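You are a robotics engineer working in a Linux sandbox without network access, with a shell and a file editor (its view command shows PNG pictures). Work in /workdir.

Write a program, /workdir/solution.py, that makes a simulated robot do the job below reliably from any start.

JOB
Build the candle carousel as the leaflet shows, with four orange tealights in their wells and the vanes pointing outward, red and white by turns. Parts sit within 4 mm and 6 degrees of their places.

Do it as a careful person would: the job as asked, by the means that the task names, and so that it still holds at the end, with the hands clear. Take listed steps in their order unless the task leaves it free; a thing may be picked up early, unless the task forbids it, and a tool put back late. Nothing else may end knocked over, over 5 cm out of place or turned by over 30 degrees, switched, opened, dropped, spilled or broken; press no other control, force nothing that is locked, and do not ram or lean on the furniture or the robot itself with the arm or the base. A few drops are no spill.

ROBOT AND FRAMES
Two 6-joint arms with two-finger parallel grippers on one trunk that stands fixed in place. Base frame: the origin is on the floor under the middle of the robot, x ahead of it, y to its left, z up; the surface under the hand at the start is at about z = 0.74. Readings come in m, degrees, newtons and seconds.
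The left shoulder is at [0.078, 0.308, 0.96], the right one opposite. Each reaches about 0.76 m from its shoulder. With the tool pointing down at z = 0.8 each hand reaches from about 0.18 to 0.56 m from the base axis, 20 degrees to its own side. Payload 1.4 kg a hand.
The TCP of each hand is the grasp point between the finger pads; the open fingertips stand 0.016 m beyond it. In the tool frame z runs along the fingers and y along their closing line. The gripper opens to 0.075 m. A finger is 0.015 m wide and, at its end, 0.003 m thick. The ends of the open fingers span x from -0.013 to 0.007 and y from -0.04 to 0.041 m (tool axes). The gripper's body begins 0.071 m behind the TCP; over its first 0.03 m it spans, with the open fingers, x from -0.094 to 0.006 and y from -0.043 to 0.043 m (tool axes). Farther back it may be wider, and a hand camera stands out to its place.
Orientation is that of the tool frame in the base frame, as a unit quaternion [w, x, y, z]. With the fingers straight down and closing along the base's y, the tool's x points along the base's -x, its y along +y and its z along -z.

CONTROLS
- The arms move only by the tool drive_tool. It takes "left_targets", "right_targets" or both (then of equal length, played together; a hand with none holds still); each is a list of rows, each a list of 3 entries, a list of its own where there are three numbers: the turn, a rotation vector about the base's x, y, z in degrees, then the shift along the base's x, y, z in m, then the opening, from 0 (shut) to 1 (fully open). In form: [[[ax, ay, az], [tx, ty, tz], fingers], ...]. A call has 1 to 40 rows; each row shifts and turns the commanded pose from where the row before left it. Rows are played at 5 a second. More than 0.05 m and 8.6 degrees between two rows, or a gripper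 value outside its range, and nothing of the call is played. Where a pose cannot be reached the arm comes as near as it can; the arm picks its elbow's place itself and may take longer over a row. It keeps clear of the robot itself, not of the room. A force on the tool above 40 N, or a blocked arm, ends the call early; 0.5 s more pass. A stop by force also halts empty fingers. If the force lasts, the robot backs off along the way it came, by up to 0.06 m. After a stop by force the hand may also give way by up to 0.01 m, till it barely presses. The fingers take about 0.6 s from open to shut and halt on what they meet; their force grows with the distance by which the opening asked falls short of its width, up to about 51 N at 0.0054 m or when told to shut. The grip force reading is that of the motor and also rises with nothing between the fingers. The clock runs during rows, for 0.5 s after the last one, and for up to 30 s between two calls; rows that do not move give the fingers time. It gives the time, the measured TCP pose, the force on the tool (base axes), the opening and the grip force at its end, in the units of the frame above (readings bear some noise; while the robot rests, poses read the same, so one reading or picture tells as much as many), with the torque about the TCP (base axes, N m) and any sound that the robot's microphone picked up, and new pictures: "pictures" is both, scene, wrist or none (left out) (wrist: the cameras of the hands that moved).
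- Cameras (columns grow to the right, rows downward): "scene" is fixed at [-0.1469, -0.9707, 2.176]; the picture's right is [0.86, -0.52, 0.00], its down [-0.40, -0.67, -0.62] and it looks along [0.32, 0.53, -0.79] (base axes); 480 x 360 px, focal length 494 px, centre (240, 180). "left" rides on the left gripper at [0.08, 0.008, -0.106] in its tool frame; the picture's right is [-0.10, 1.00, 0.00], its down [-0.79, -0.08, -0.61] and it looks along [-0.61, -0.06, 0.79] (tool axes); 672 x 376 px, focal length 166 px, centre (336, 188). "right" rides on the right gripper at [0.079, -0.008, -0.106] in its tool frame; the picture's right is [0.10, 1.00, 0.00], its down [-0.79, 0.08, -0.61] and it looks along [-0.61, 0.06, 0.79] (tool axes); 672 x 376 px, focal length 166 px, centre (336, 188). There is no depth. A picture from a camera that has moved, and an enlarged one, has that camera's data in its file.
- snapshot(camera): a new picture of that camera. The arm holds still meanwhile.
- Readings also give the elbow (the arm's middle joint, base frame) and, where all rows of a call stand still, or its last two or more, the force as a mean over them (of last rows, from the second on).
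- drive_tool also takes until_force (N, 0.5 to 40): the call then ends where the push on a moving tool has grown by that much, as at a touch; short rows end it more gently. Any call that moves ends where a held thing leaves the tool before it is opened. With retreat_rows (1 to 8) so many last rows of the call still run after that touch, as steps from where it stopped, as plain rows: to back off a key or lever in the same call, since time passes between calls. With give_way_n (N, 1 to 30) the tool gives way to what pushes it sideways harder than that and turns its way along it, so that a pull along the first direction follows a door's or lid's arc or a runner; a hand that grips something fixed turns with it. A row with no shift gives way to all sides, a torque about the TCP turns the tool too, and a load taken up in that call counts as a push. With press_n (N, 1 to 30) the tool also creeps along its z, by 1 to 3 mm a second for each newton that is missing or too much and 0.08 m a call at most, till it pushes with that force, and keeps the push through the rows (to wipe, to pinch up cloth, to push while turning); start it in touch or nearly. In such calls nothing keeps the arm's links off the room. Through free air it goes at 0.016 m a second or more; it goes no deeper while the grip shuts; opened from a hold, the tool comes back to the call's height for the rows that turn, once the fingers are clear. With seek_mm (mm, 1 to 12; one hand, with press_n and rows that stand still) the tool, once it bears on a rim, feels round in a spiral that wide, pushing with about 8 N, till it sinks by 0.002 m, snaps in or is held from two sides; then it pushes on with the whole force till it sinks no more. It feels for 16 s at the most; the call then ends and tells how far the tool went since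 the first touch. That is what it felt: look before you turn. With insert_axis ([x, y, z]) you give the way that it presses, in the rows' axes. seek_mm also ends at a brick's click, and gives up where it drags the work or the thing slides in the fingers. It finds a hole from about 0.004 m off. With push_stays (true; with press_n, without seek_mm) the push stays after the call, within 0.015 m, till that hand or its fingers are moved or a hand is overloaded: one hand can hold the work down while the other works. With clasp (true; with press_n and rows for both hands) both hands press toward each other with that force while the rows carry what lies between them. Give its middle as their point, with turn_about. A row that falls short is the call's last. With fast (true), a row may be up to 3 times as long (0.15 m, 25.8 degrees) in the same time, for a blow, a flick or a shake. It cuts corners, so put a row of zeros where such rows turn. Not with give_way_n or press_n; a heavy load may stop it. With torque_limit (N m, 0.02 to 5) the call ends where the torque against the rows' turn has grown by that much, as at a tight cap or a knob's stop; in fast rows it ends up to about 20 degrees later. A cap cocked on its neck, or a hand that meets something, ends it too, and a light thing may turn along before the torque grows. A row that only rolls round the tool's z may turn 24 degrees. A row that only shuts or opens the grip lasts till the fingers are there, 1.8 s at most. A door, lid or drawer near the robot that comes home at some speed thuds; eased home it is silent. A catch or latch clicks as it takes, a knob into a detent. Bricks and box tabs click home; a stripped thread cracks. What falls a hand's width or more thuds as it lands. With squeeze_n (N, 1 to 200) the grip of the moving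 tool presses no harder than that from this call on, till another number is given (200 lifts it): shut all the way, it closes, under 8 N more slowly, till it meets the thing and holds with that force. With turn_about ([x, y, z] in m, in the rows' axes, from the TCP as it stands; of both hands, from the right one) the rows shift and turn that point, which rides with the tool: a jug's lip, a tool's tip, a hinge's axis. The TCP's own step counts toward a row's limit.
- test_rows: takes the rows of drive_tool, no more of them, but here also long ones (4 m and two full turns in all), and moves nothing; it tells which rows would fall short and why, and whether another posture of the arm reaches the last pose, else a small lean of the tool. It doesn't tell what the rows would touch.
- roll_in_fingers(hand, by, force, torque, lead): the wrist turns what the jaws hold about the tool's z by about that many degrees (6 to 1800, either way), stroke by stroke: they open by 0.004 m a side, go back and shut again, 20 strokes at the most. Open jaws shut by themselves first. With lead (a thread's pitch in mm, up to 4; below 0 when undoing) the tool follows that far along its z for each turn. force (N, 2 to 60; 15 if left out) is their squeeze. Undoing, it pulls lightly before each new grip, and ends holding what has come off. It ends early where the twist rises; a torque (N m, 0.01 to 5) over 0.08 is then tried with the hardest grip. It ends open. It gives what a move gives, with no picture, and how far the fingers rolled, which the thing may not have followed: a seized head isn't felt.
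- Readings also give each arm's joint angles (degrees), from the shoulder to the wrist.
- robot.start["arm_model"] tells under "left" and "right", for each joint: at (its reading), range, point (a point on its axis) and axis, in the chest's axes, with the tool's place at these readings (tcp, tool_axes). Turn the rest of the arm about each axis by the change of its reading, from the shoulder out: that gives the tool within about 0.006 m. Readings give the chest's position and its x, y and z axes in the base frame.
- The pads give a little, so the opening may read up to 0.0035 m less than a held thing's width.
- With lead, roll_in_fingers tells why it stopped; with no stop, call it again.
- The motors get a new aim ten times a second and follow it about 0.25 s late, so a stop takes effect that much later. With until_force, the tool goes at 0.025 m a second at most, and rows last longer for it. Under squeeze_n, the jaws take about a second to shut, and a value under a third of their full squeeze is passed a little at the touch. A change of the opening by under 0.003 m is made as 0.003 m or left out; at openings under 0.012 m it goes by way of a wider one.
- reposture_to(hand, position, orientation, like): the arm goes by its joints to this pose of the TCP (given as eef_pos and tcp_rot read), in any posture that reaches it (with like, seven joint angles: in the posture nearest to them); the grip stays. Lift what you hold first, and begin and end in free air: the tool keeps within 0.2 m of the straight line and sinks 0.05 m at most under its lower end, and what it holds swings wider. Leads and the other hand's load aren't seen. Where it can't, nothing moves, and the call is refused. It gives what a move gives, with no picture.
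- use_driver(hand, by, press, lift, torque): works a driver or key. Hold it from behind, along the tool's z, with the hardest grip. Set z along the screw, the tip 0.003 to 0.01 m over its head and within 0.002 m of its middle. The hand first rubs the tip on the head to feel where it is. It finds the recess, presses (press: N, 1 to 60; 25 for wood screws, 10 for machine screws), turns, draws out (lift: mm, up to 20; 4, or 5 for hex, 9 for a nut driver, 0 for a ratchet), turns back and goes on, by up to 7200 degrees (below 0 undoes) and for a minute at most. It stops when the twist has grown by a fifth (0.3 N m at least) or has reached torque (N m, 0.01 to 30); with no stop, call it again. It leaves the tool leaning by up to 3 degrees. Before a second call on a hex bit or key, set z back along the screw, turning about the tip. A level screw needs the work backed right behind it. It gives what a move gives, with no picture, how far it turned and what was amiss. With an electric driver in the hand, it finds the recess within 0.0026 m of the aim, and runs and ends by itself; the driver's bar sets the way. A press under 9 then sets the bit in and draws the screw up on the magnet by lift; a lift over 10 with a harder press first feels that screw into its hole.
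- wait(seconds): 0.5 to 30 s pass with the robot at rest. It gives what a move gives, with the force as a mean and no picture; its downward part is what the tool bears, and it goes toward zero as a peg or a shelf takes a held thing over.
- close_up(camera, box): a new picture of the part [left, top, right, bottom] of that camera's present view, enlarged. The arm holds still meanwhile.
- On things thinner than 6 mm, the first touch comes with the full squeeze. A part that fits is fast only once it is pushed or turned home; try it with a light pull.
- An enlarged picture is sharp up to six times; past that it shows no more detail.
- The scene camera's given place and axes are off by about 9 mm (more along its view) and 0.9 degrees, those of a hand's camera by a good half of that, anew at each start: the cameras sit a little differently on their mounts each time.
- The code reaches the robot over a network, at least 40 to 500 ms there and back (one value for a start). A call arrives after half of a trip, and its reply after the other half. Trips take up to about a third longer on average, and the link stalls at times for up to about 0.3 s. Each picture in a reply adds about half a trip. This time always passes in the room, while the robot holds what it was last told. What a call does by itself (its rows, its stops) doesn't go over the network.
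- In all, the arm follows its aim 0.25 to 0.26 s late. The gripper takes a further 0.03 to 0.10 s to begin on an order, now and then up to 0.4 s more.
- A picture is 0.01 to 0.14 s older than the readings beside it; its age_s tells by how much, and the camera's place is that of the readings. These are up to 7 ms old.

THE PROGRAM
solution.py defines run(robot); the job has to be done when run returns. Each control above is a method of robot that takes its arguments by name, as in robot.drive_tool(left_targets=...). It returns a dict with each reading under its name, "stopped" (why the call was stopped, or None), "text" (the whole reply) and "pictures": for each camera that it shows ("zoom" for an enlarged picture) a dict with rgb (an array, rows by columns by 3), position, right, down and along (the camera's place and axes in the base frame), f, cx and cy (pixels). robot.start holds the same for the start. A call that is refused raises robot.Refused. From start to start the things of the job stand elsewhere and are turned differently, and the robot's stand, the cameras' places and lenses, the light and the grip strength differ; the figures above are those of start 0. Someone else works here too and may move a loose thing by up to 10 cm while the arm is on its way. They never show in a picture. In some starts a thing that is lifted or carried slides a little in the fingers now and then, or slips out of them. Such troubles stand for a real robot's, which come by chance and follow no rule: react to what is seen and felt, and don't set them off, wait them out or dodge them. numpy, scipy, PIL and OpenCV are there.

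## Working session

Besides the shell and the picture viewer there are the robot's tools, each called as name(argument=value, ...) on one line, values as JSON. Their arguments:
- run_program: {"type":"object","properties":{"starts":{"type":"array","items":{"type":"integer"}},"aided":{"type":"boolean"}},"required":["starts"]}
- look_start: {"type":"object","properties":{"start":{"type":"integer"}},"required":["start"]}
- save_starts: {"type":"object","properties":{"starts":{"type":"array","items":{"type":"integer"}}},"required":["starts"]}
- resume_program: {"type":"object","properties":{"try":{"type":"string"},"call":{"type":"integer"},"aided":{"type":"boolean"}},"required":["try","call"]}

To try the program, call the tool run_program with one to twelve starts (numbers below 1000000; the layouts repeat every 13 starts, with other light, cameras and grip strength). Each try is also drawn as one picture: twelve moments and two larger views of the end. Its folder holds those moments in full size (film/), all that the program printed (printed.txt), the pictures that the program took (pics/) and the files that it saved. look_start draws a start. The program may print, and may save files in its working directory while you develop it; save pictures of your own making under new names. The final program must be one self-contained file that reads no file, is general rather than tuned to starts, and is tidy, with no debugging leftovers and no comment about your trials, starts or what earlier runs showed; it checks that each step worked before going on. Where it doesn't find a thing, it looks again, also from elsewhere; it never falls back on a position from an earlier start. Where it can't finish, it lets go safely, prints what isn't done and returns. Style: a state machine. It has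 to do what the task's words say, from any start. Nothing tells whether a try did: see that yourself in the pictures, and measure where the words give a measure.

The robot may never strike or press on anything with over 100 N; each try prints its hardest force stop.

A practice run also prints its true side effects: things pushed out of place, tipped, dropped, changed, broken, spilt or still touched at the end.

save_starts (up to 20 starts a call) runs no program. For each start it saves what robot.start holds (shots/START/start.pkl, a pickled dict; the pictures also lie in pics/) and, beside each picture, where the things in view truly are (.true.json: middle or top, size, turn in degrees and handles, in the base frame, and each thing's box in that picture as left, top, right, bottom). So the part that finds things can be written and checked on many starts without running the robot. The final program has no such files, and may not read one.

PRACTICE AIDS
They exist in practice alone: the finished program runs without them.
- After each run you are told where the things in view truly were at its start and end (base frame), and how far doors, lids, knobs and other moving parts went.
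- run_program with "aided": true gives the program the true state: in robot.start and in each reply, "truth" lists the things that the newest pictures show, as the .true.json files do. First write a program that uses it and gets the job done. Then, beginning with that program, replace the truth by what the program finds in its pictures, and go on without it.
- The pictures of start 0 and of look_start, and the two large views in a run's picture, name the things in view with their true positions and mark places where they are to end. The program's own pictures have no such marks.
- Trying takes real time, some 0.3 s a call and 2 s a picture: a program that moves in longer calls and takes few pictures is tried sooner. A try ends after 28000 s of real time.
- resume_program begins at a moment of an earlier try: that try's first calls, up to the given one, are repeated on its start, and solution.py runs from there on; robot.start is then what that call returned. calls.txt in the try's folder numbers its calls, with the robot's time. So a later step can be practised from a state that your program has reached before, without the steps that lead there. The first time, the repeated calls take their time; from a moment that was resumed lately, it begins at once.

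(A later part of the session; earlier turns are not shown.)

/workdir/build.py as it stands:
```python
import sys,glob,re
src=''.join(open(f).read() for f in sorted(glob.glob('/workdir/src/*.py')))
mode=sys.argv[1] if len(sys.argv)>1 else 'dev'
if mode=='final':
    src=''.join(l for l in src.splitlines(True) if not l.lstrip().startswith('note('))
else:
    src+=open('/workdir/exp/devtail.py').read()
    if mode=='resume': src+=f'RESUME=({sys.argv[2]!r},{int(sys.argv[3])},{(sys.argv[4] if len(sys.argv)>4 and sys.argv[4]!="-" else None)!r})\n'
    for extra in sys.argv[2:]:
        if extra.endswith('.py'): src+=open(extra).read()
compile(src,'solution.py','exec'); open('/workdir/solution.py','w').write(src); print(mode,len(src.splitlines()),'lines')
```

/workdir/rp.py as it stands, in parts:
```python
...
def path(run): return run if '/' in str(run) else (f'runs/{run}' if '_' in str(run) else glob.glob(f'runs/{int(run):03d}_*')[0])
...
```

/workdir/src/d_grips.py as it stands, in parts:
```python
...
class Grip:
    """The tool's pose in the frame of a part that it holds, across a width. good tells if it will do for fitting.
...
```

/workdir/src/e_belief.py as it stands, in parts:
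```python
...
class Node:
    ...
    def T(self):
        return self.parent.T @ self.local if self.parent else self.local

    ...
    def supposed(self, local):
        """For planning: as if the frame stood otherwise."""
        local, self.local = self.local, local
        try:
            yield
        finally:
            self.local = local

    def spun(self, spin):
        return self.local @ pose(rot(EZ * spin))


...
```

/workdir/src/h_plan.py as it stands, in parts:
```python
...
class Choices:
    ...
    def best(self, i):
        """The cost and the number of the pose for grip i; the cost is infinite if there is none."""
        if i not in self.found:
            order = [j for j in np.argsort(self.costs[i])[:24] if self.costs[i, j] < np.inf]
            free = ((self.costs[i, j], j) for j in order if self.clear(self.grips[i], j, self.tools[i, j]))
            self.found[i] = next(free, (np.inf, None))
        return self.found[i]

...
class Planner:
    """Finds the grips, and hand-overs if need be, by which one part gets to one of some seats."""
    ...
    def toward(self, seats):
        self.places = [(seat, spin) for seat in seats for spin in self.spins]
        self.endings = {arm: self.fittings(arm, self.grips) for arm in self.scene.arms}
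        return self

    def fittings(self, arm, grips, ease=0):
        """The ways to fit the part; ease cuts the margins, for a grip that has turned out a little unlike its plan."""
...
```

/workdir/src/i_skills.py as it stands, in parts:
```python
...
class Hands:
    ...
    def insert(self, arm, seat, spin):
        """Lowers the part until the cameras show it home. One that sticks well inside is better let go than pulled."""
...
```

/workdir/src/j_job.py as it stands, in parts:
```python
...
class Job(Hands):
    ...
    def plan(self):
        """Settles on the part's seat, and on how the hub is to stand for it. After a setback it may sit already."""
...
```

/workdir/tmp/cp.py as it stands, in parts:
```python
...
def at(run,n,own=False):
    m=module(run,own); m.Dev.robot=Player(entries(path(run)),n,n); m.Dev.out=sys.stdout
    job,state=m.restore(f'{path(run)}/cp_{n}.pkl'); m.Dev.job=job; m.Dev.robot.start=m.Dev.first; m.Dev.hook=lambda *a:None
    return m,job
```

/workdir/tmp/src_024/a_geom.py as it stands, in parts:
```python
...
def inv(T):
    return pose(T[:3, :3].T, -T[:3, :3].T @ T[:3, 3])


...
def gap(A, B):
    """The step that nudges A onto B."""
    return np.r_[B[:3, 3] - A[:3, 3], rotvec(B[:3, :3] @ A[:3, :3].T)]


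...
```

View /workdir/tmp/m.png

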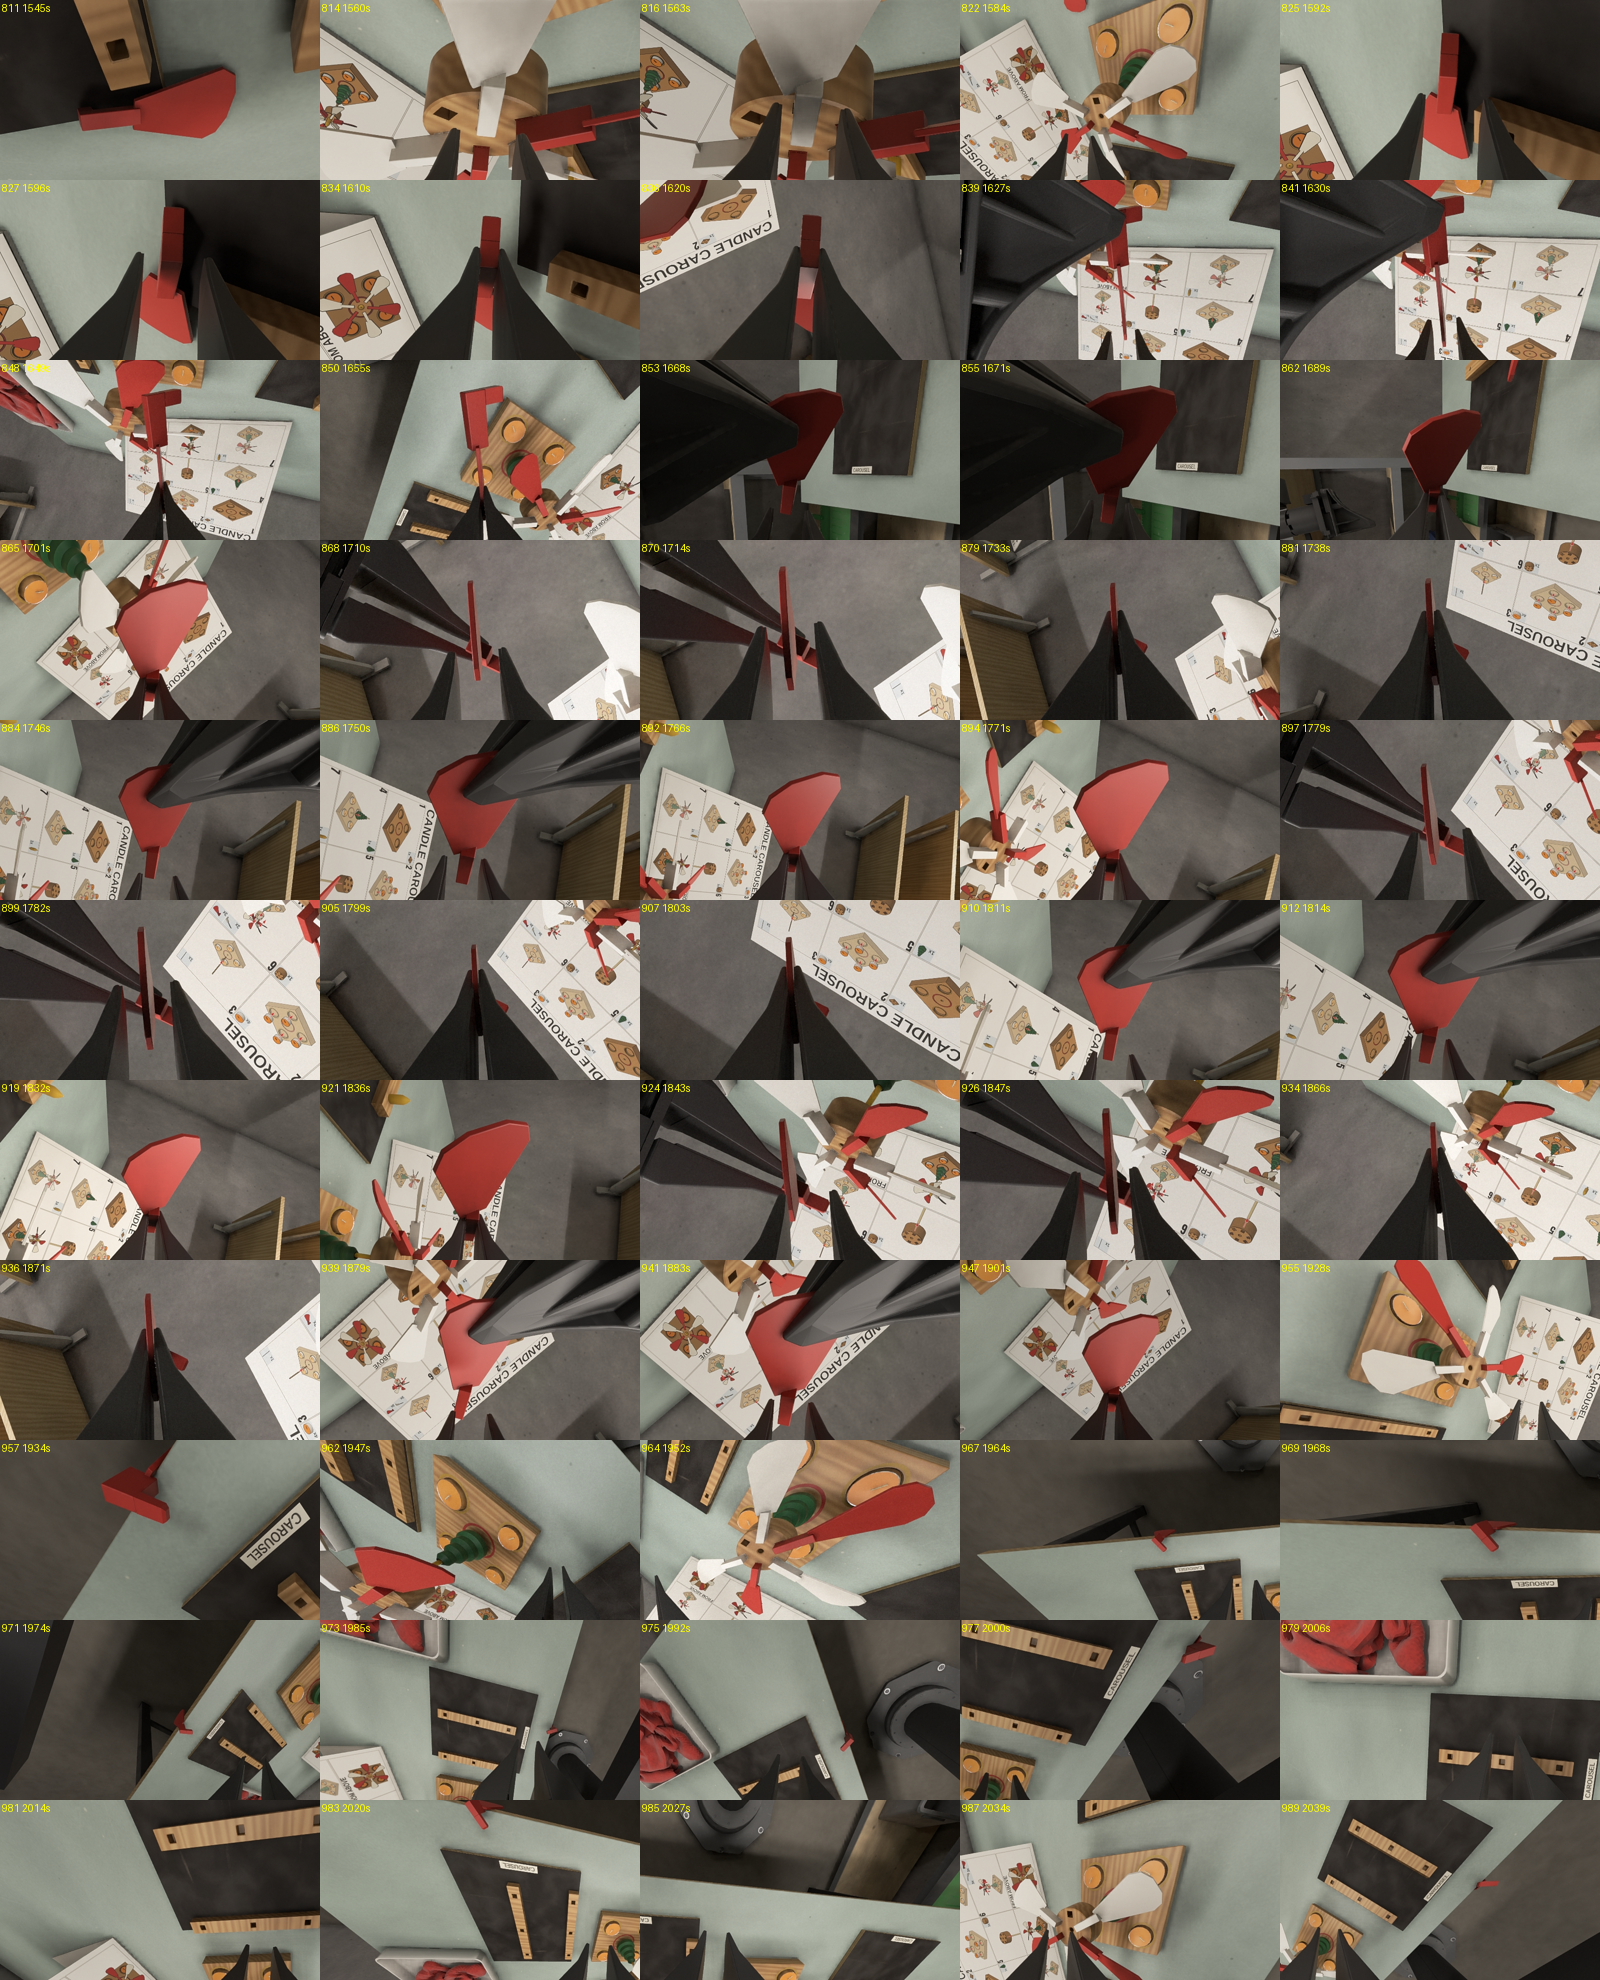

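```bash
cd /workdir && ./py build.py dev; cat src/d_grips.py
```

```text
dev 2934 lines


# ---------------------------------------------------------------- ways to hold the parts

class Grip:
    """The tool's pose in the frame of a part that it holds, across a width. good tells if it will do for fitting.
    A grip that is askew takes the part by its edges; the pads may then turn it square. A snug one is made with
    the fingers opened less than usual."""

    good, askew, snug = True, False, False

    def __init__(self, G, width, cost=0.0, **traits):
        self.G, self.width, self.cost, self.source = G, width, cost, self
        vars(self).update(traits)

    def turned(self, spin):
        return Grip(**{**vars(self), 'G': pose(rot(EZ * spin)) @ self.G}) if spin else self

    def resembles(self, G):
        return np.linalg.norm(gap(G, self.G) / np.repeat([0.013, 0.42], 3)) < 1

    def fits(self, width):
        """Whether fingers that have shut to this width can have the part between them."""
        return 0.96 * (0.008 if self.askew else self.width) - 0.0037 < width < self.width + 0.005

    @property
    def twists(self):
        """Whether the pads may turn the part by much."""
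        return self.askew and self.width > 0.0095

    @property
    def wide(self):
        """The opening with which the fingers come."""
        return min(OPEN, self.width + (0.009 if self.askew or self.snug else 0.014))

    @property
    def loose(self):
        """The opening with which they go."""
        return min(OPEN, self.width + 0.009)


def grips_at(shape, point, closing, way, width, bite, pitches, cost=0.0, good=True, **traits):
    """Grips on a point that lies bite (mm) deep between the pads, pitched about the closing line from way."""
    found, fingers = [], jaws_shape(round(width + 1.5))
    for sense, pitch in itertools.product((1, -1), pitches):
        R = frame(way, sense * cross(closing, way)) @ rot(-EY * pitch * RAD)
        G = pose(R, np.array(point) * MM - R @ (-0.0005, 0, FINGERTIP - bite * MM))
        if clearance(fingers, G, shape, np.eye(4), 0.01) > 0 and clearance(PALM, G, shape, np.eye(4), 0.01) > 0.006:
            more = (wrap(pitch - 25, 360) / 60) ** 2 * good
            found.append(Grip(G, width * MM, cost + more, good=good and -10 <= pitch <= 65, **traits))
    return found


def round_grips(kind, *bands):
    """Grips across a round part; a band gives height, width, bite and cost."""
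    pitches = sorted({*range(-20, 66, 10), *range(-165, 181, 15)} - {-15, 15, 45})
    return [g for h, width, bite, cost in bands
            for g in grips_at(kind.shape, (0, 0, h), EY, -EZ, width, bite, pitches, cost) if g.G[1, 1] > 0]


def root_grips():
    """Grips on a vane's root: from above, a little rolled, from the side, on the peg, and across its edges.
    Near its inner end the opening fingers would wedge between the neighbours on the hub."""
    at = functools.partial(grips_at, RED_VANE.shape)
    for x, z, bite, cost in ((11, 7, 4, 0), (16, 7, 4, 0.1), (3, 7, 4, 0.2), (13, 9, 3, 0.4)):
        yield from at((x, 0, z), EY, -EZ, 8, bite, range(-165, 181, 15), cost, x > 8)
    for x, roll in itertools.product((12, 16), (4, -4, 8, -8)):
        R, width = rot(roll * RAD * EX), 8 + abs(roll) / 7
        yield from at((x, 0, 8), R[:, 1], -R[:, 2], width, 3.5, range(-30, 46, 15), roll ** 2 / 16, askew=True)
    for way in (EY, -EY):
        yield from at((15, 0, 6.25), EZ, way, 12.5, 3.5, range(-45, 46, 15), 0.5, False)
        yield from at((0, 0, -6), EX, way, 8, 3, range(-60, 61, 20), 1.0, False)
    yield from at((0, 0, -9.5), EX, EZ, 8, 3, range(-60, 61, 15), 0.8, False)
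    for roll in [a * RAD for a in range(0, 360, 15) if a % 90]:
        R, width = rot(roll * EX), 8 * abs(math.cos(roll)) + 12.5 * abs(math.sin(roll))
        for bite, cost in ((6, 1.2), (3.5, 2.0)):
            cost += abs(wrap(roll, math.pi / 2))
            yield from at((14, 0, 6.25), R[:, 1], -R[:, 2], width, bite, range(-60, 61, 20), cost, False, askew=True)


def blade_grips():
    """Grips on a vane's blade: by its faces, and as a last resort by its edges."""
    at, blade = functools.partial(grips_at, RED_VANE.shape), rot(BLADE_PITCH * EX)
    for point, way in (((64, -8, 0), EY), ((64, 8, 0), -EY)):
        yield from at(blade @ point + BLADE_AXIS * EZ, blade[:, 2], blade @ way, 2.2, 7, range(-40, 41, 20), 0.4, False)
    yield from at((72, 0, BLADE_AXIS), blade[:, 2], -EX, 2.2, 7, range(-40, 41, 20), 0.3, False)
    yield from at((72, 0, BLADE_AXIS), blade[:, 1], -blade[:, 2], 44, 3.5, range(-30, 31, 15), 7, False, snug=True)


@functools.lru_cache(maxsize=None)
def forks():
    """Ways to straddle a seated vane, over its root or its blade."""
    return [g for point, width in (((16, 0, 8), 8), ((34, 0, 3), 25), ((34, 0, 3), 33))
            for g in grips_at(RED_VANE.shape, point, EY, -EZ, width, 4, range(-60, 76, 15))]


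@functools.lru_cache(maxsize=None)
def grips_of(kind):
    if kind in VANES:
        return [*root_grips(), *blade_grips()] if kind is RED_VANE else grips_of(RED_VANE)
    return round_grips(kind, *{
        TEALIGHT: [(11.5, 38, 3, 0), (13, 38, 2.5, 0.4)],
        SPINDLE: [(55, 6, 9, 0), (75, 6, 9, 0), (95, 6, 9, 0.2), (120, 6, 9, 0.6)],
        TREE: [(51, 30, 3, 0.1), (35, 40, 3, 0.1), (18, 50, 6, 0), (66.5, 20, 3, 0.6)],
        HUB: [(-12, 59.8, 7, 0), (-7, 59.8, 5, 0.2)],
        FINIAL: [(13, 16, 6, 0.2), (18, 16, 5, 0), (22, 16, 4, 0.3)]}[kind])
```

run_program(starts=[3010], aided=true)

```text
start 3010: the program ran to its end; ended at 1845 s after 907 calls; force stops 0; side effects: none; picture: runs/038_start3010/film.png
truly, at the start (base frame, m): carousel base middle [0.539, 0.006, 0.753], turned -89.0 degrees; spindle middle [0.617, 0.376, 0.826], turned -94.0 degrees; wooden tree middle [0.597, 0.23, 0.787], turned -94.0 degrees; vane hub middle [0.398, 0.179, 0.76], turned 21.0 degrees; finial middle [0.611, 0.307, 0.786], turned -94.0 degrees; orange tealight middle [0.383, 0.383, 0.754], turned 97.0 degrees; orange tealight middle [0.41, 0.31, 0.756], turned -166.0 degrees; orange tealight middle [0.469, 0.375, 0.756], turned -179.0 degrees; orange tealight middle [0.562, 0.311, 0.756], turned 80.0 degrees; red vane middle [0.356, -0.194, 0.747], turned -121.0 degrees; white vane middle [0.514, -0.187, 0.765], turned -90.0 degrees; red vane middle [0.514, -0.299, 0.765], turned -90.0 degrees; white vane middle [0.434, -0.299, 0.765], turned -90.0 degrees; white vane middle [0.594, -0.299, 0.765], turned -90.0 degrees; spindle board middle [0.517, 0.305, 0.755], turned -94.0 degrees; vane board middle [0.51, -0.245, 0.752], turned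 -90.0 degrees
truly, at the end (base frame, m): carousel base middle [0.539, 0.006, 0.753], turned -89.0 degrees; spindle middle [0.539, 0.006, 0.821], turned -147.0 degrees; wooden tree middle [0.539, 0.006, 0.804], turned -119.0 degrees; vane hub middle [0.54, 0.006, 0.894], turned -105.0 degrees; finial middle [0.541, 0.006, 0.924], turned -130.0 degrees; orange tealight middle [0.489, -0.044, 0.767], turned -34.0 degrees; orange tealight middle [0.588, 0.057, 0.767], turned 159.0 degrees; orange tealight middle [0.488, 0.056, 0.767], turned 140.0 degrees; orange tealight middle [0.589, -0.043, 0.767], turned 48.0 degrees; red vane middle [0.497, 0.05, 0.913], turned 135.0 degrees; white vane middle [0.556, 0.065, 0.911], turned 75.0 degrees; red vane middle [0.6, 0.022, 0.908], turned 15.0 degrees; white vane middle [0.584, -0.037, 0.907], turned -45.0 degrees; red vane middle [0.524, -0.053, 0.909], turned -105.0 degrees; white vane middle [0.481, -0.01, 0.912], turned -165.0 degrees; vane board middle [0.508, -0.245, 0.752], turned -90.0 degrees
The carousel is built.
```

```bash
cd /workdir && cat > tmp/ho.py <<'EOF'
import glob,sys,re
for f in sorted(glob.glob('runs/0[3-9][0-9]_*/notes.txt')):
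    if int(f[5:8])<int(sys.argv[1]): continue
    seq=[];plan=None
    def flush():
        if plan and seq:
            d=int(plan[1].split()[-3]); n=sum('hand over' in s for _,s in seq)
            if n>d or any('PUT' in s for _,s in seq): print(f[5:-10],plan,seq)
    for l in open(f):
        m=re.match(r'(\d+) (plan|carry|state PUT_ASIDE|state PICK) ?(.*)',l)
        if not m: continue
        if m[2]=='plan': flush(); plan=(int(m[1]),m[3].strip()); seq=[]
        elif m[2]=='carry': seq.append((int(m[1]),m[3].strip()))
        elif 'PUT' in m[2]: seq.append((int(m[1]),'PUT'))
    flush()
EOF
./py tmp/ho.py 31; ls shots | head -30; grep -n " plan \| carry " runs/038_start3010/notes.txt | tail -22
```

```text
032_start1402 (631, 'white vane 0 1.3 0') [(643, '5.62 hand over'), (663, '3.35 hand over'), (679, '0.88 fit')]
032_start1402 (851, 'red vane 2 6.3 30') [(871, '9.74 hand over'), (886, '6.0 hand over'), (900, '3.78 hand over'), (913, '0.31 fit')]
032_start1406 (448, 'white vane 0 1.7 -120') [(488, '4.43 hand over'), (502, '1.97 hand over'), (519, '0.04 fit')]
032_start1409 (598, 'red vane 1 3.76 90') [(620, '6.06 hand over'), (634, '2.63 hand over'), (648, '0.03 fit')]
032_start1409 (808, 'white vane 2 5.87 90') [(850, '6.84 hand over'), (864, '4.57 hand over'), (879, '2.92 fit'), (953, '2.51 fit'), (1007, 'PUT')]
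032_start1410 (625, 'red vane 0 3.18 0') [(636, '5.54 hand over'), (651, '3.3 hand over'), (667, '1.06 fit')]
032_start1412 (833, 'white vane 0 6.24 60') [(859, '4.92 hand over'), (873, '2.7 hand over'), (887, '0.19 fit'), (928, '0.21 fit')]
032_start1414 (638, 'white vane 2 6.14 30') [(659, '10.04 hand over'), (673, '5.32 hand over'), (686, '9.93 hand over'), (699, '6.82 hand over'), (714, '3.15 hand over'), (727, '0.03 fit')]
033_start1501 (584, 'red vane 0 3.75 0') [(595, '5.18 hand over'), (613, '2.86 hand over'), (626, '1.11 fit')]
033_start1502 (828, 'white vane 0 3.74 -90') [(856, '4.84 hand over'), (870, '2.56 hand over'), (887, '0.09 fit')]
033_start1503 (854, 'white vane 2 6.35 90') [(892, '12.24 hand over'), (907, '6.54 hand over'), (920, '3.74 hand over'), (936, '0.66 fit')]
033_start1506 (721, 'white vane 2 8.58 90') [(764, '14.46 hand over'), (778, '6.25 hand over'), (793, '3.7 hand over'), (807, '0.33 fit')]
033_start1506 (850, 'red vane 2 6.26 0') [(861, '12.46 hand over'), (878, '10.0 hand over'), (891, '13.06 hand over'), (905, '11.04 hand over'), (921, '13.22 hand over'), (940, '11.1 hand over'), (953, '13.25 hand over'), (966, '11.0 hand over'), (979, 'PUT')]
033_start1509 (606, 'red vane 2 6.4 30') [(626, '6.09 hand over'), (640, '7.85 hand over'), (654, '4.92 hand over'), (670, '1.45 fit')]
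033_start1510 (567, 'white vane 0 6.37 0') [(576, '6.94 hand over'), (591, '4.46 hand over'), (605, '3.6 fit')]
033_start1511 (747, 'red vane 2 10.26 90') [(777, '9.71 hand over'), (793, '5.99 hand over'), (807, '3.1 hand over'), (822, '0.21 fit')]
033_start1513 (603, 'white vane 0 6.33 60') [(647, '4.55 hand over'), (664, '2.34 hand over'), (678, '0.0 fit')]
034_start1508 (745, 'red vane 0 3.98 180') [(784, '5.8 hand over'), (797, '4.0 hand over'), (813, '2.14 fit')]
036_start2019 (671, 'white vane 2 5.31 60') [(697, '9.23 hand over'), (711, '6.58 hand over'), (725, '3.56 hand over'), (740, '0.36 fit')]
036_start2024 (645, 'red vane 2 6.42 0') [(654, '10.88 hand over'), (668, '9.41 hand over'), (682, '5.54 hand over'), (696, '0.08 fit')]
036_start2025 (738, 'red vane 0 6.17 60') [(766, '4.96 hand over'), (779, '2.76 hand over'), (794, '0.33 fit'), (839, '0.13 fit')]
036_start2035 (786, 'red vane 2 10.74 30') [(809, '16.2 hand over'), (823, '6.78 hand over'), (837, '3.84 hand over'), (852, '0.01 fit')]
036_start2044 (686, 'red vane 2 10.55 90') [(717, '13.21 hand over'), (732, '10.92 hand over'), (745, '5.28 hand over'), (759, '0.1 fit')]
036_start2048 (448, 'white vane 0 1.71 -90') [(487, '5.01 hand over'), (501, '2.86 hand over'), (518, '0.34 fit')]
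036_start2048 (796, 'red vane 2 8.47 -60') [(820, '7.53 hand over'), (833, 'PUT')]
036_start2048 (846, 'red vane 1 5.06 0') [(855, '5.81 hand over'), (868, '4.03 hand over'), (883, '0.5 fit')]
0
1
10
1004
11
12
13
14
17
2
21
26
3
4
5
55555
6
7
8
9
779:408 plan white vane 0 0.76 0
795:415 plan white vane 0 0.78 0
809:427 carry 0.69 fit
857:450 plan white vane 0 2.72 -30
873:457 plan white vane 0 2.36 -30
906:486 carry 0.85 fit
965:516 plan red vane 0 3.29 -30
978:521 plan red vane 0 3.33 -30
1002:540 carry 2.59 fit
1090:582 plan red vane 0 2.31 -60
1105:589 plan red vane 0 2.36 -60
1133:614 carry 3.94 fit
1220:657 plan white vane 2 6.51 -30
1257:687 carry 6.31 hand over
1272:702 carry 4.25 hand over
1287:716 carry 2.1 fit
1342:742 plan red vane 2 9.98 -30
1370:765 carry 6.1 hand over
1386:781 carry 4.0 hand over
1402:796 carry 1.23 fit
1481:832 plan finial 0 -0.14 0
1496:844 carry 0.14 fit
```

```bash
cd /workdir && cat tmp/cp.py; cat exp/devtail.py | head -170; ls runs/033_start1506 | tr '\n' ' ' | cut -c1-900
```

```text
import sys; sys.path.insert(0,'/workdir')
from rp import *
def at(run,n,own=False):
    m=module(run,own); m.Dev.robot=Player(entries(path(run)),n,n); m.Dev.out=sys.stdout
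    job,state=m.restore(f'{path(run)}/cp_{n}.pkl'); m.Dev.job=job; m.Dev.robot.start=m.Dev.first; m.Dev.hook=lambda *a:None
    return m,job


# ================================================================ development harness
import pickle as _pk, time as _tm, os as _os, traceback as _tb, json as _js
np.set_printoptions(precision=2, suppress=True, linewidth=220)
class Dev:
    robot = None; out = None; before = None; hook = None; t0 = _tm.time(); job = None
class Logged:
    def __init__(s, r, n=0):
        s.r = r; s.Refused = r.Refused; s.n = n; s.truth = {}
        s.f = open('log.pkl', 'wb'); s.start = s.dump('start', {}, r.start)
    def dump(s, name, k, rep):
        rep = dict(rep); pics = rep.get('pictures', {})
        rep['pictures'] = {c: {**p, 'rgb': cv2.imencode('.jpg', p['rgb'][..., ::-1], [1, 97, cv2.IMWRITE_JPEG_SAMPLING_FACTOR, cv2.IMWRITE_JPEG_SAMPLING_FACTOR_444])[1]} for c, p in pics.items()}
        _pk.dump((s.n, name, k, rep, ''), s.f); s.f.flush()
        rep = dict(rep); rep['pictures'] = {c: {**p, 'rgb': cv2.imdecode(p['rgb'], 1)[..., ::-1].copy()} for c, p in rep['pictures'].items()}
        s.last = rep
        if rep.get('truth'): s.truth = rep['truth']
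        return rep
    def __getattr__(s, name):
        def call(**k):
            s.n += 1
            return s.dump(name, k, getattr(s.r, name)(**k))
        return call
_U = np.repeat([MM, RAD], 3)
def _name(n):
    return n.kind.name if isinstance(n, Thing) else n.side if isinstance(n, Arm) else str(n)
def _truth(t):
    tr = Dev.robot.truth
    tr = tr.get('things', []) if isinstance(tr, dict) else tr
    key = t.kind.name.split()[-1] if t.kind in (TEALIGHT, TREE, HUB, BASE) else t.kind.name
    c = [x for x in tr if x['name'].endswith(key)]
    if not c: return ''
    x = min(c, key=lambda x: np.linalg.norm(np.array(x['centre']) - t.middle))
    return f" true{(np.array(x['centre']) * 1e3)} d{(t.middle - x['centre']) * 1e3} yaw {x.get('yaw')} tilt {x.get('tilt')}"
def _ids():
    g = globals(); ids = {}
    for k, v in g.items():
        if isinstance(v, Kind):
            ids[id(v)] = ('kind', k); ids.setdefault(id(v.shape), ('shape', k))
    return ids
class _Dump(_pk.Pickler):
    def persistent_id(s, o):
        if o is Dev.robot: return ('robot', 0)
        if isinstance(o, View): return ('none', 0)
        if isinstance(o, type) and globals().get(o.__name__) is o and o.__module__ == Job.__module__: return ('kind', o.__name__)
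        return s.ids.get(id(o))
class _Load(_pk.Unpickler):
    def persistent_load(s, p):
        return Dev.robot if p[0] == 'robot' else None if p[0] == 'none' else globals()[p[1]] if p[0] == 'kind' else globals()[p[1]].shape
def checkpoint(job, state):
    with open(f'cp_{Dev.robot.n}.pkl', 'wb') as f:
        d = _Dump(f); d.ids = _ids(); d.dump((job, state.__name__, RANDOM.bit_generator.state, Dev.first))
def restore(path):
    job, state, rs, first = _Load(open(path, 'rb')).load()
    RANDOM.bit_generator.state = rs; Dev.first = first
    return job, state
def note(tag, *a):
    if Dev.hook: Dev.hook(tag, *a)
    if tag == 'before nudge': Dev.motors = a[0].motors; return
    if tag == 'surprise':
        if a[0] < 25: return
        a = (round(a[0]),)
    if tag == 'fit':
        side, node, fit, least = a; tag = 'measure'
        a = (side, _name(node), 'ok' if fit.support >= least and fit.shown > 0.12 else 'NO', f'sup {fit.support:.2f} shown {fit.shown:.2f} r {fit.range:.2f}', gap(node.T, fit.T) / _U)
    elif tag == 'state':
        if not Dev.hook: checkpoint(*a)
        a = (a[1].__name__.upper(), _name(a[0].part), f'clock {Dev.robot.last.get("clock")} real {_tm.time() - Dev.t0:.0f} cpu {_tm.process_time():.0f}')
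    elif tag == 'things':
        ts = a[1:] or [t for t in a[0].things if t.known]
        a = ['\n   ' + f'{t.kind.name} {t.middle * 1e3} z{t.T[:3, 2]} yaw {math.atan2(t.T[1, 0], t.T[0, 0]) / RAD:.0f}' + _truth(t) for t in ts]
    elif tag == 'grasp':
        arm, part, grip = a
        a = (arm.side, part.kind.name, 'err(tool)', np.kron(np.eye(2), arm.T[:3, :3].T) @ gap(arm.T, part.T @ grip.G) / _U, 'q', arm.q / RAD, 'G', grip.G[:3, 3] / MM, grip.G[:3, 2])
    elif tag in ('enter', 'pushed'):
        arm, part, seat = a
        H = carry(apply(part.T, seat.tip) - part.T[:3, 3]) @ part.against(seat.host)
        a = (arm.side, 'tip', (apply(part.T, seat.tip) - seat.mouth) / MM, 'tilt', swing(seat.T[:3, 2], part.T[:3, 2]) / RAD, 'sd', np.sqrt(np.diag(H @ arm.belief.P @ H.T)) / _U, 'q', arm.q / RAD, 'F', Dev.robot.last.get(arm.side + '_wrist_force'), _truth(part))
    elif tag == 'seated':
        part, seat, e = a
        a = (part.kind.name, np.array(e), gap(seat.T, part.kind.nearest(part.T, seat.T)) / _U, _truth(part))
    elif tag == 'setback':
        print('SETBACK', Dev.robot.n, a[0])
    print(Dev.robot.n, tag, *a, file=Dev.out, flush=True)
RESUME = None
def run(robot):
    Dev.out = open('notes.txt', 'w')
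    Dev.robot = Logged(robot, RESUME[1] if RESUME else 0)
    try:
        if RESUME:
            job, state = restore(f'/workdir/runs/{RESUME[0]}/cp_{RESUME[1]}.pkl')
            Dev.robot.start = Dev.first
            state = RESUME[2] or state
        else:
            Dev.first = {**Dev.robot.start, 'pictures': {k: {**p, 'rgb': p['rgb'][..., :0]} for k, p in Dev.robot.start['pictures'].items()}}
            job, state = Job(Dev.robot), 'get_bearings'
        job.run(getattr(job, state))
    except Exception:
        print(_tb.format_exc()[-900:])
_restore = restore
def restore(path):
    job, state = _restore(path)
    for old, new in zip(sum(job.steps, []), sum(seats_of(job.scene), [])):
        part = old.part; old.__dict__.update(new.__dict__); old.part = part
    if not isinstance(job.shunned, dict):
        job.hub = job.scene.of_kind(HUB)[0]; job.uncalibrated = []; job.shunned = {t: [] for t in job.scene.things}; job.last_seen = {}
        job.in_a_row = job.with_this_grip = job.turns = job.reviews = 0; job.trouble = None
    return job, state
_restore2 = restore
def restore(path):
    job, state = _restore2(path)
    a, b = job.scene.arms
    if not hasattr(a, 'partner'):
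        a.partner, b.partner = b, a
        for arm in (a, b): arm.aims_at(arm.aim, 6)
    return job, state
_restore3 = restore
def restore(path):
    job, state = _restore3(path)
    for t in job.scene.things:
        if not hasattr(t, 'seen'): t.seen = t.known
    return job, state
calls.txt cp_0.pkl cp_1005.pkl cp_1015.pkl cp_1064.pkl cp_1066.pkl cp_1072.pkl cp_1085.pkl cp_1124.pkl cp_1126.pkl cp_1132.pkl cp_119.pkl cp_121.pkl cp_127.pkl cp_137.pkl cp_164.pkl cp_166.pkl cp_172.pkl cp_181.pkl cp_214.pkl cp_216.pkl cp_222.pkl cp_23.pkl cp_234.pkl cp_258.pkl cp_260.pkl cp_267.pkl cp_279.pkl cp_320.pkl cp_322.pkl cp_328.pkl cp_338.pkl cp_376.pkl cp_378.pkl cp_383.pkl cp_393.pkl cp_432.pkl cp_434.pkl cp_440.pkl cp_449.pkl cp_46.pkl cp_497.pkl cp_499.pkl cp_502.pkl cp_506.pkl cp_508.pkl cp_512.pkl cp_522.pkl cp_53.pkl cp_538.pkl cp_58.pkl cp_582.pkl cp_584.pkl cp_591.pkl cp_615.pkl cp_628.pkl cp_659.pkl cp_661.pkl cp_667.pkl cp_68.pkl cp_680.pkl cp_709.pkl cp_715.pkl cp_721.pkl cp_746.pkl cp_764.pkl cp_778.pkl cp_793.pkl cp_807.pkl cp_843.pkl cp_845.pkl cp_850.pkl cp_861.pkl cp_878.pkl cp_891.pkl cp_905.pkl cp_921.pkl cp_940.pkl cp_953.pkl cp_966.pkl cp_979.pkl cp_983.p
```

```bash
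cd /workdir && cat > tmp/lp.py <<'EOF'
import sys; sys.path.insert(0,'/workdir/tmp')
from cp import *
for run,n in [('033_start1506',861),('033_start1506',878),('033_start1506',891),('033_start1506',905),('033_start1506',921),('033_start1506',953),('036_start2048',820),('036_start2048',833),('036_start2048',487),('036_start2025',766),('033_start1513',647),('033_start1502',856),('032_start1414',686),('036_start2044',732)]:
    m,job=at(run,n); np=m.np
    arm,part=job.arm,job.part
    square = arm.grip.askew and abs(part.local[1, 1]) > 0.99
    held = m.Grip(m.inv(part.local), min(arm.grip.width, arm.width + 0.003), good=arm.grip.good or square)
    out=[]
    for turn in (-90,-60,-45,-30,-15,0,15,30,45,60,90):
        with job.hub.supposed(job.hub.spun(turn*m.RAD)):
            p=m.Planner(job.scene,part).toward(job.seats)
            out.append((round(p.fittings(arm,[held],2.5).best(0)[0],1), round(p.fittings(arm,[arm.grip],0).best(0)[0],1)))
    s=job.seats[0]
    print(run,n,arm.side,'good',held.good,'askew',arm.grip.askew,'G',arm.grip.G[:3,3]*1e3,arm.grip.G[:3,2],'dev',m.gap(arm.grip.G,held.G)/m._U,'seat yaw',round(np.degrees(np.arctan2(s.T[1,0],s.T[0,0]))),len(job.seats))
    print('    ',' '.join(f'{a}/{b}' for a,b in out))
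EOF
./py tmp/lp.py
```

```text
033_start1506 861 right good False askew True G [ 7.19 -6.36  9.92] [ 0.64  0.66 -0.38] dev [ 0.22 -1.68  1.1  -0.92 -0.04 -0.48] seat yaw -113 1
     inf/inf inf/inf inf/inf inf/inf inf/inf inf/inf inf/inf inf/inf inf/inf inf/inf inf/inf
033_start1506 878 left good False askew False G [79.22 -4.68  3.55] [-0.77  0.56  0.32] dev [-0.32 -0.85 -0.44  0.3  -0.49  0.48] seat yaw -113 1
     inf/inf inf/inf inf/inf inf/inf inf/inf inf/inf inf/inf inf/inf inf/inf inf/inf inf/inf
033_start1506 891 right good True askew True G [22.68 -1.47 18.47] [-0.5   0.12 -0.86] dev [-0.29  1.37  0.38 -6.81  0.27 -0.13] seat yaw -113 1
     inf/inf inf/inf 5.8/inf 3.9/8.1 4.9/7.0 inf/8.2 inf/inf inf/inf inf/inf inf/inf inf/inf
033_start1506 905 left good False askew False G [80.63 -2.26  4.95] [-0.94  0.3   0.17] dev [-0.21 -0.38 -0.19  0.27 -0.26  0.11] seat yaw -113 1
     inf/inf inf/inf inf/inf inf/inf inf/inf inf/inf inf/inf inf/inf inf/inf inf/inf inf/inf
033_start1506 921 right good True askew True G [22.68 -0.74 18.55] [-0.5   0.06 -0.86] dev [-0.91  0.59 -0.35 -2.8  -0.29 -0.34] seat yaw -113 1
     inf/inf inf/inf 7.0/9.0 4.6/5.1 5.8/5.2 inf/9.2 inf/inf inf/inf inf/inf inf/inf inf/inf
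033_start1506 953 right good True askew True G [22.68 -0.74 18.55] [-0.5   0.06 -0.86] dev [-0.96  0.69 -0.62 -3.08  0.19 -0.24] seat yaw -113 1
     inf/inf inf/inf 5.9/8.9 4.0/5.1 5.1/5.1 inf/9.2 inf/inf inf/inf inf/inf inf/inf inf/inf
036_start2048 820 right good False askew False G [-5.84  0.   15.13] [ 0.71  0.   -0.71] dev [ 0.73  0.1   1.16 -0.14  0.24  0.  ] seat yaw -106 1
     inf/inf inf/inf inf/inf inf/inf inf/inf inf/inf inf/inf inf/inf inf/inf inf/inf inf/inf
036_start2048 833 left good False askew False G [  0.    11.01 -16.43] [ 0.   -0.87  0.5 ] dev [-0.21  0.86 -0.02 -0.18 -0.   -0.15] seat yaw -106 1
     inf/inf inf/inf inf/inf inf/inf inf/inf inf/inf inf/inf inf/inf inf/inf inf/inf inf/inf
036_start2048 487 right good False askew False G [ 0.38  0.   18.72] [ 0.26  0.   -0.97] dev [ 0.14 -0.07  1.14  0.13  0.89 -0.04] seat yaw -111 1
     inf/inf inf/inf inf/inf inf/inf inf/inf inf/inf inf/inf inf/inf inf/inf inf/inf inf/inf
036_start2025 766 right good True askew False G [14.59  0.   18.46] [-0.26  0.   -0.97] dev [ 0.31 -0.08 -0.99 -0.03  0.68 -0.11] seat yaw -151 1
     inf/inf inf/inf inf/inf inf/inf inf/inf inf/inf inf/inf inf/inf inf/inf inf/inf inf/inf
033_start1513 647 right good True askew True G [11.05 -2.48 15.49] [ 0.34  0.24 -0.91] dev [  0.2    2.62   0.69 -15.59   0.1   -0.04] seat yaw -145 1
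     inf/inf inf/inf inf/inf inf/inf inf/inf inf/inf inf/inf inf/inf inf/inf inf/inf inf/inf
033_start1502 856 right good False askew False G [ 0.38  0.   18.72] [ 0.26  0.   -0.97] dev [-0.29 -0.05  0.82 -0.16  0.24 -0.19] seat yaw -128 1
     inf/inf inf/inf inf/inf inf/inf inf/inf inf/inf inf/inf inf/inf inf/inf inf/inf inf/inf
032_start1414 686 right good False askew False G [  0.   -11.51 -15.57] [0.   0.87 0.5 ] dev [-0.1   0.44  0.78  0.19 -0.13 -0.16] seat yaw -21 1
     inf/inf inf/inf inf/inf inf/inf inf/inf inf/inf inf/inf inf/inf inf/inf inf/inf inf/inf
036_start2044 732 left good False askew False G [  0.   -11.01 -16.43] [0.   0.87 0.5 ] dev [-0.19 -0.78 -0.63  0.08 -0.18 -0.38] seat yaw 177 1
     inf/inf inf/inf inf/inf inf/inf inf/inf inf/inf inf/inf inf/inf inf/inf inf/inf inf/inf
```

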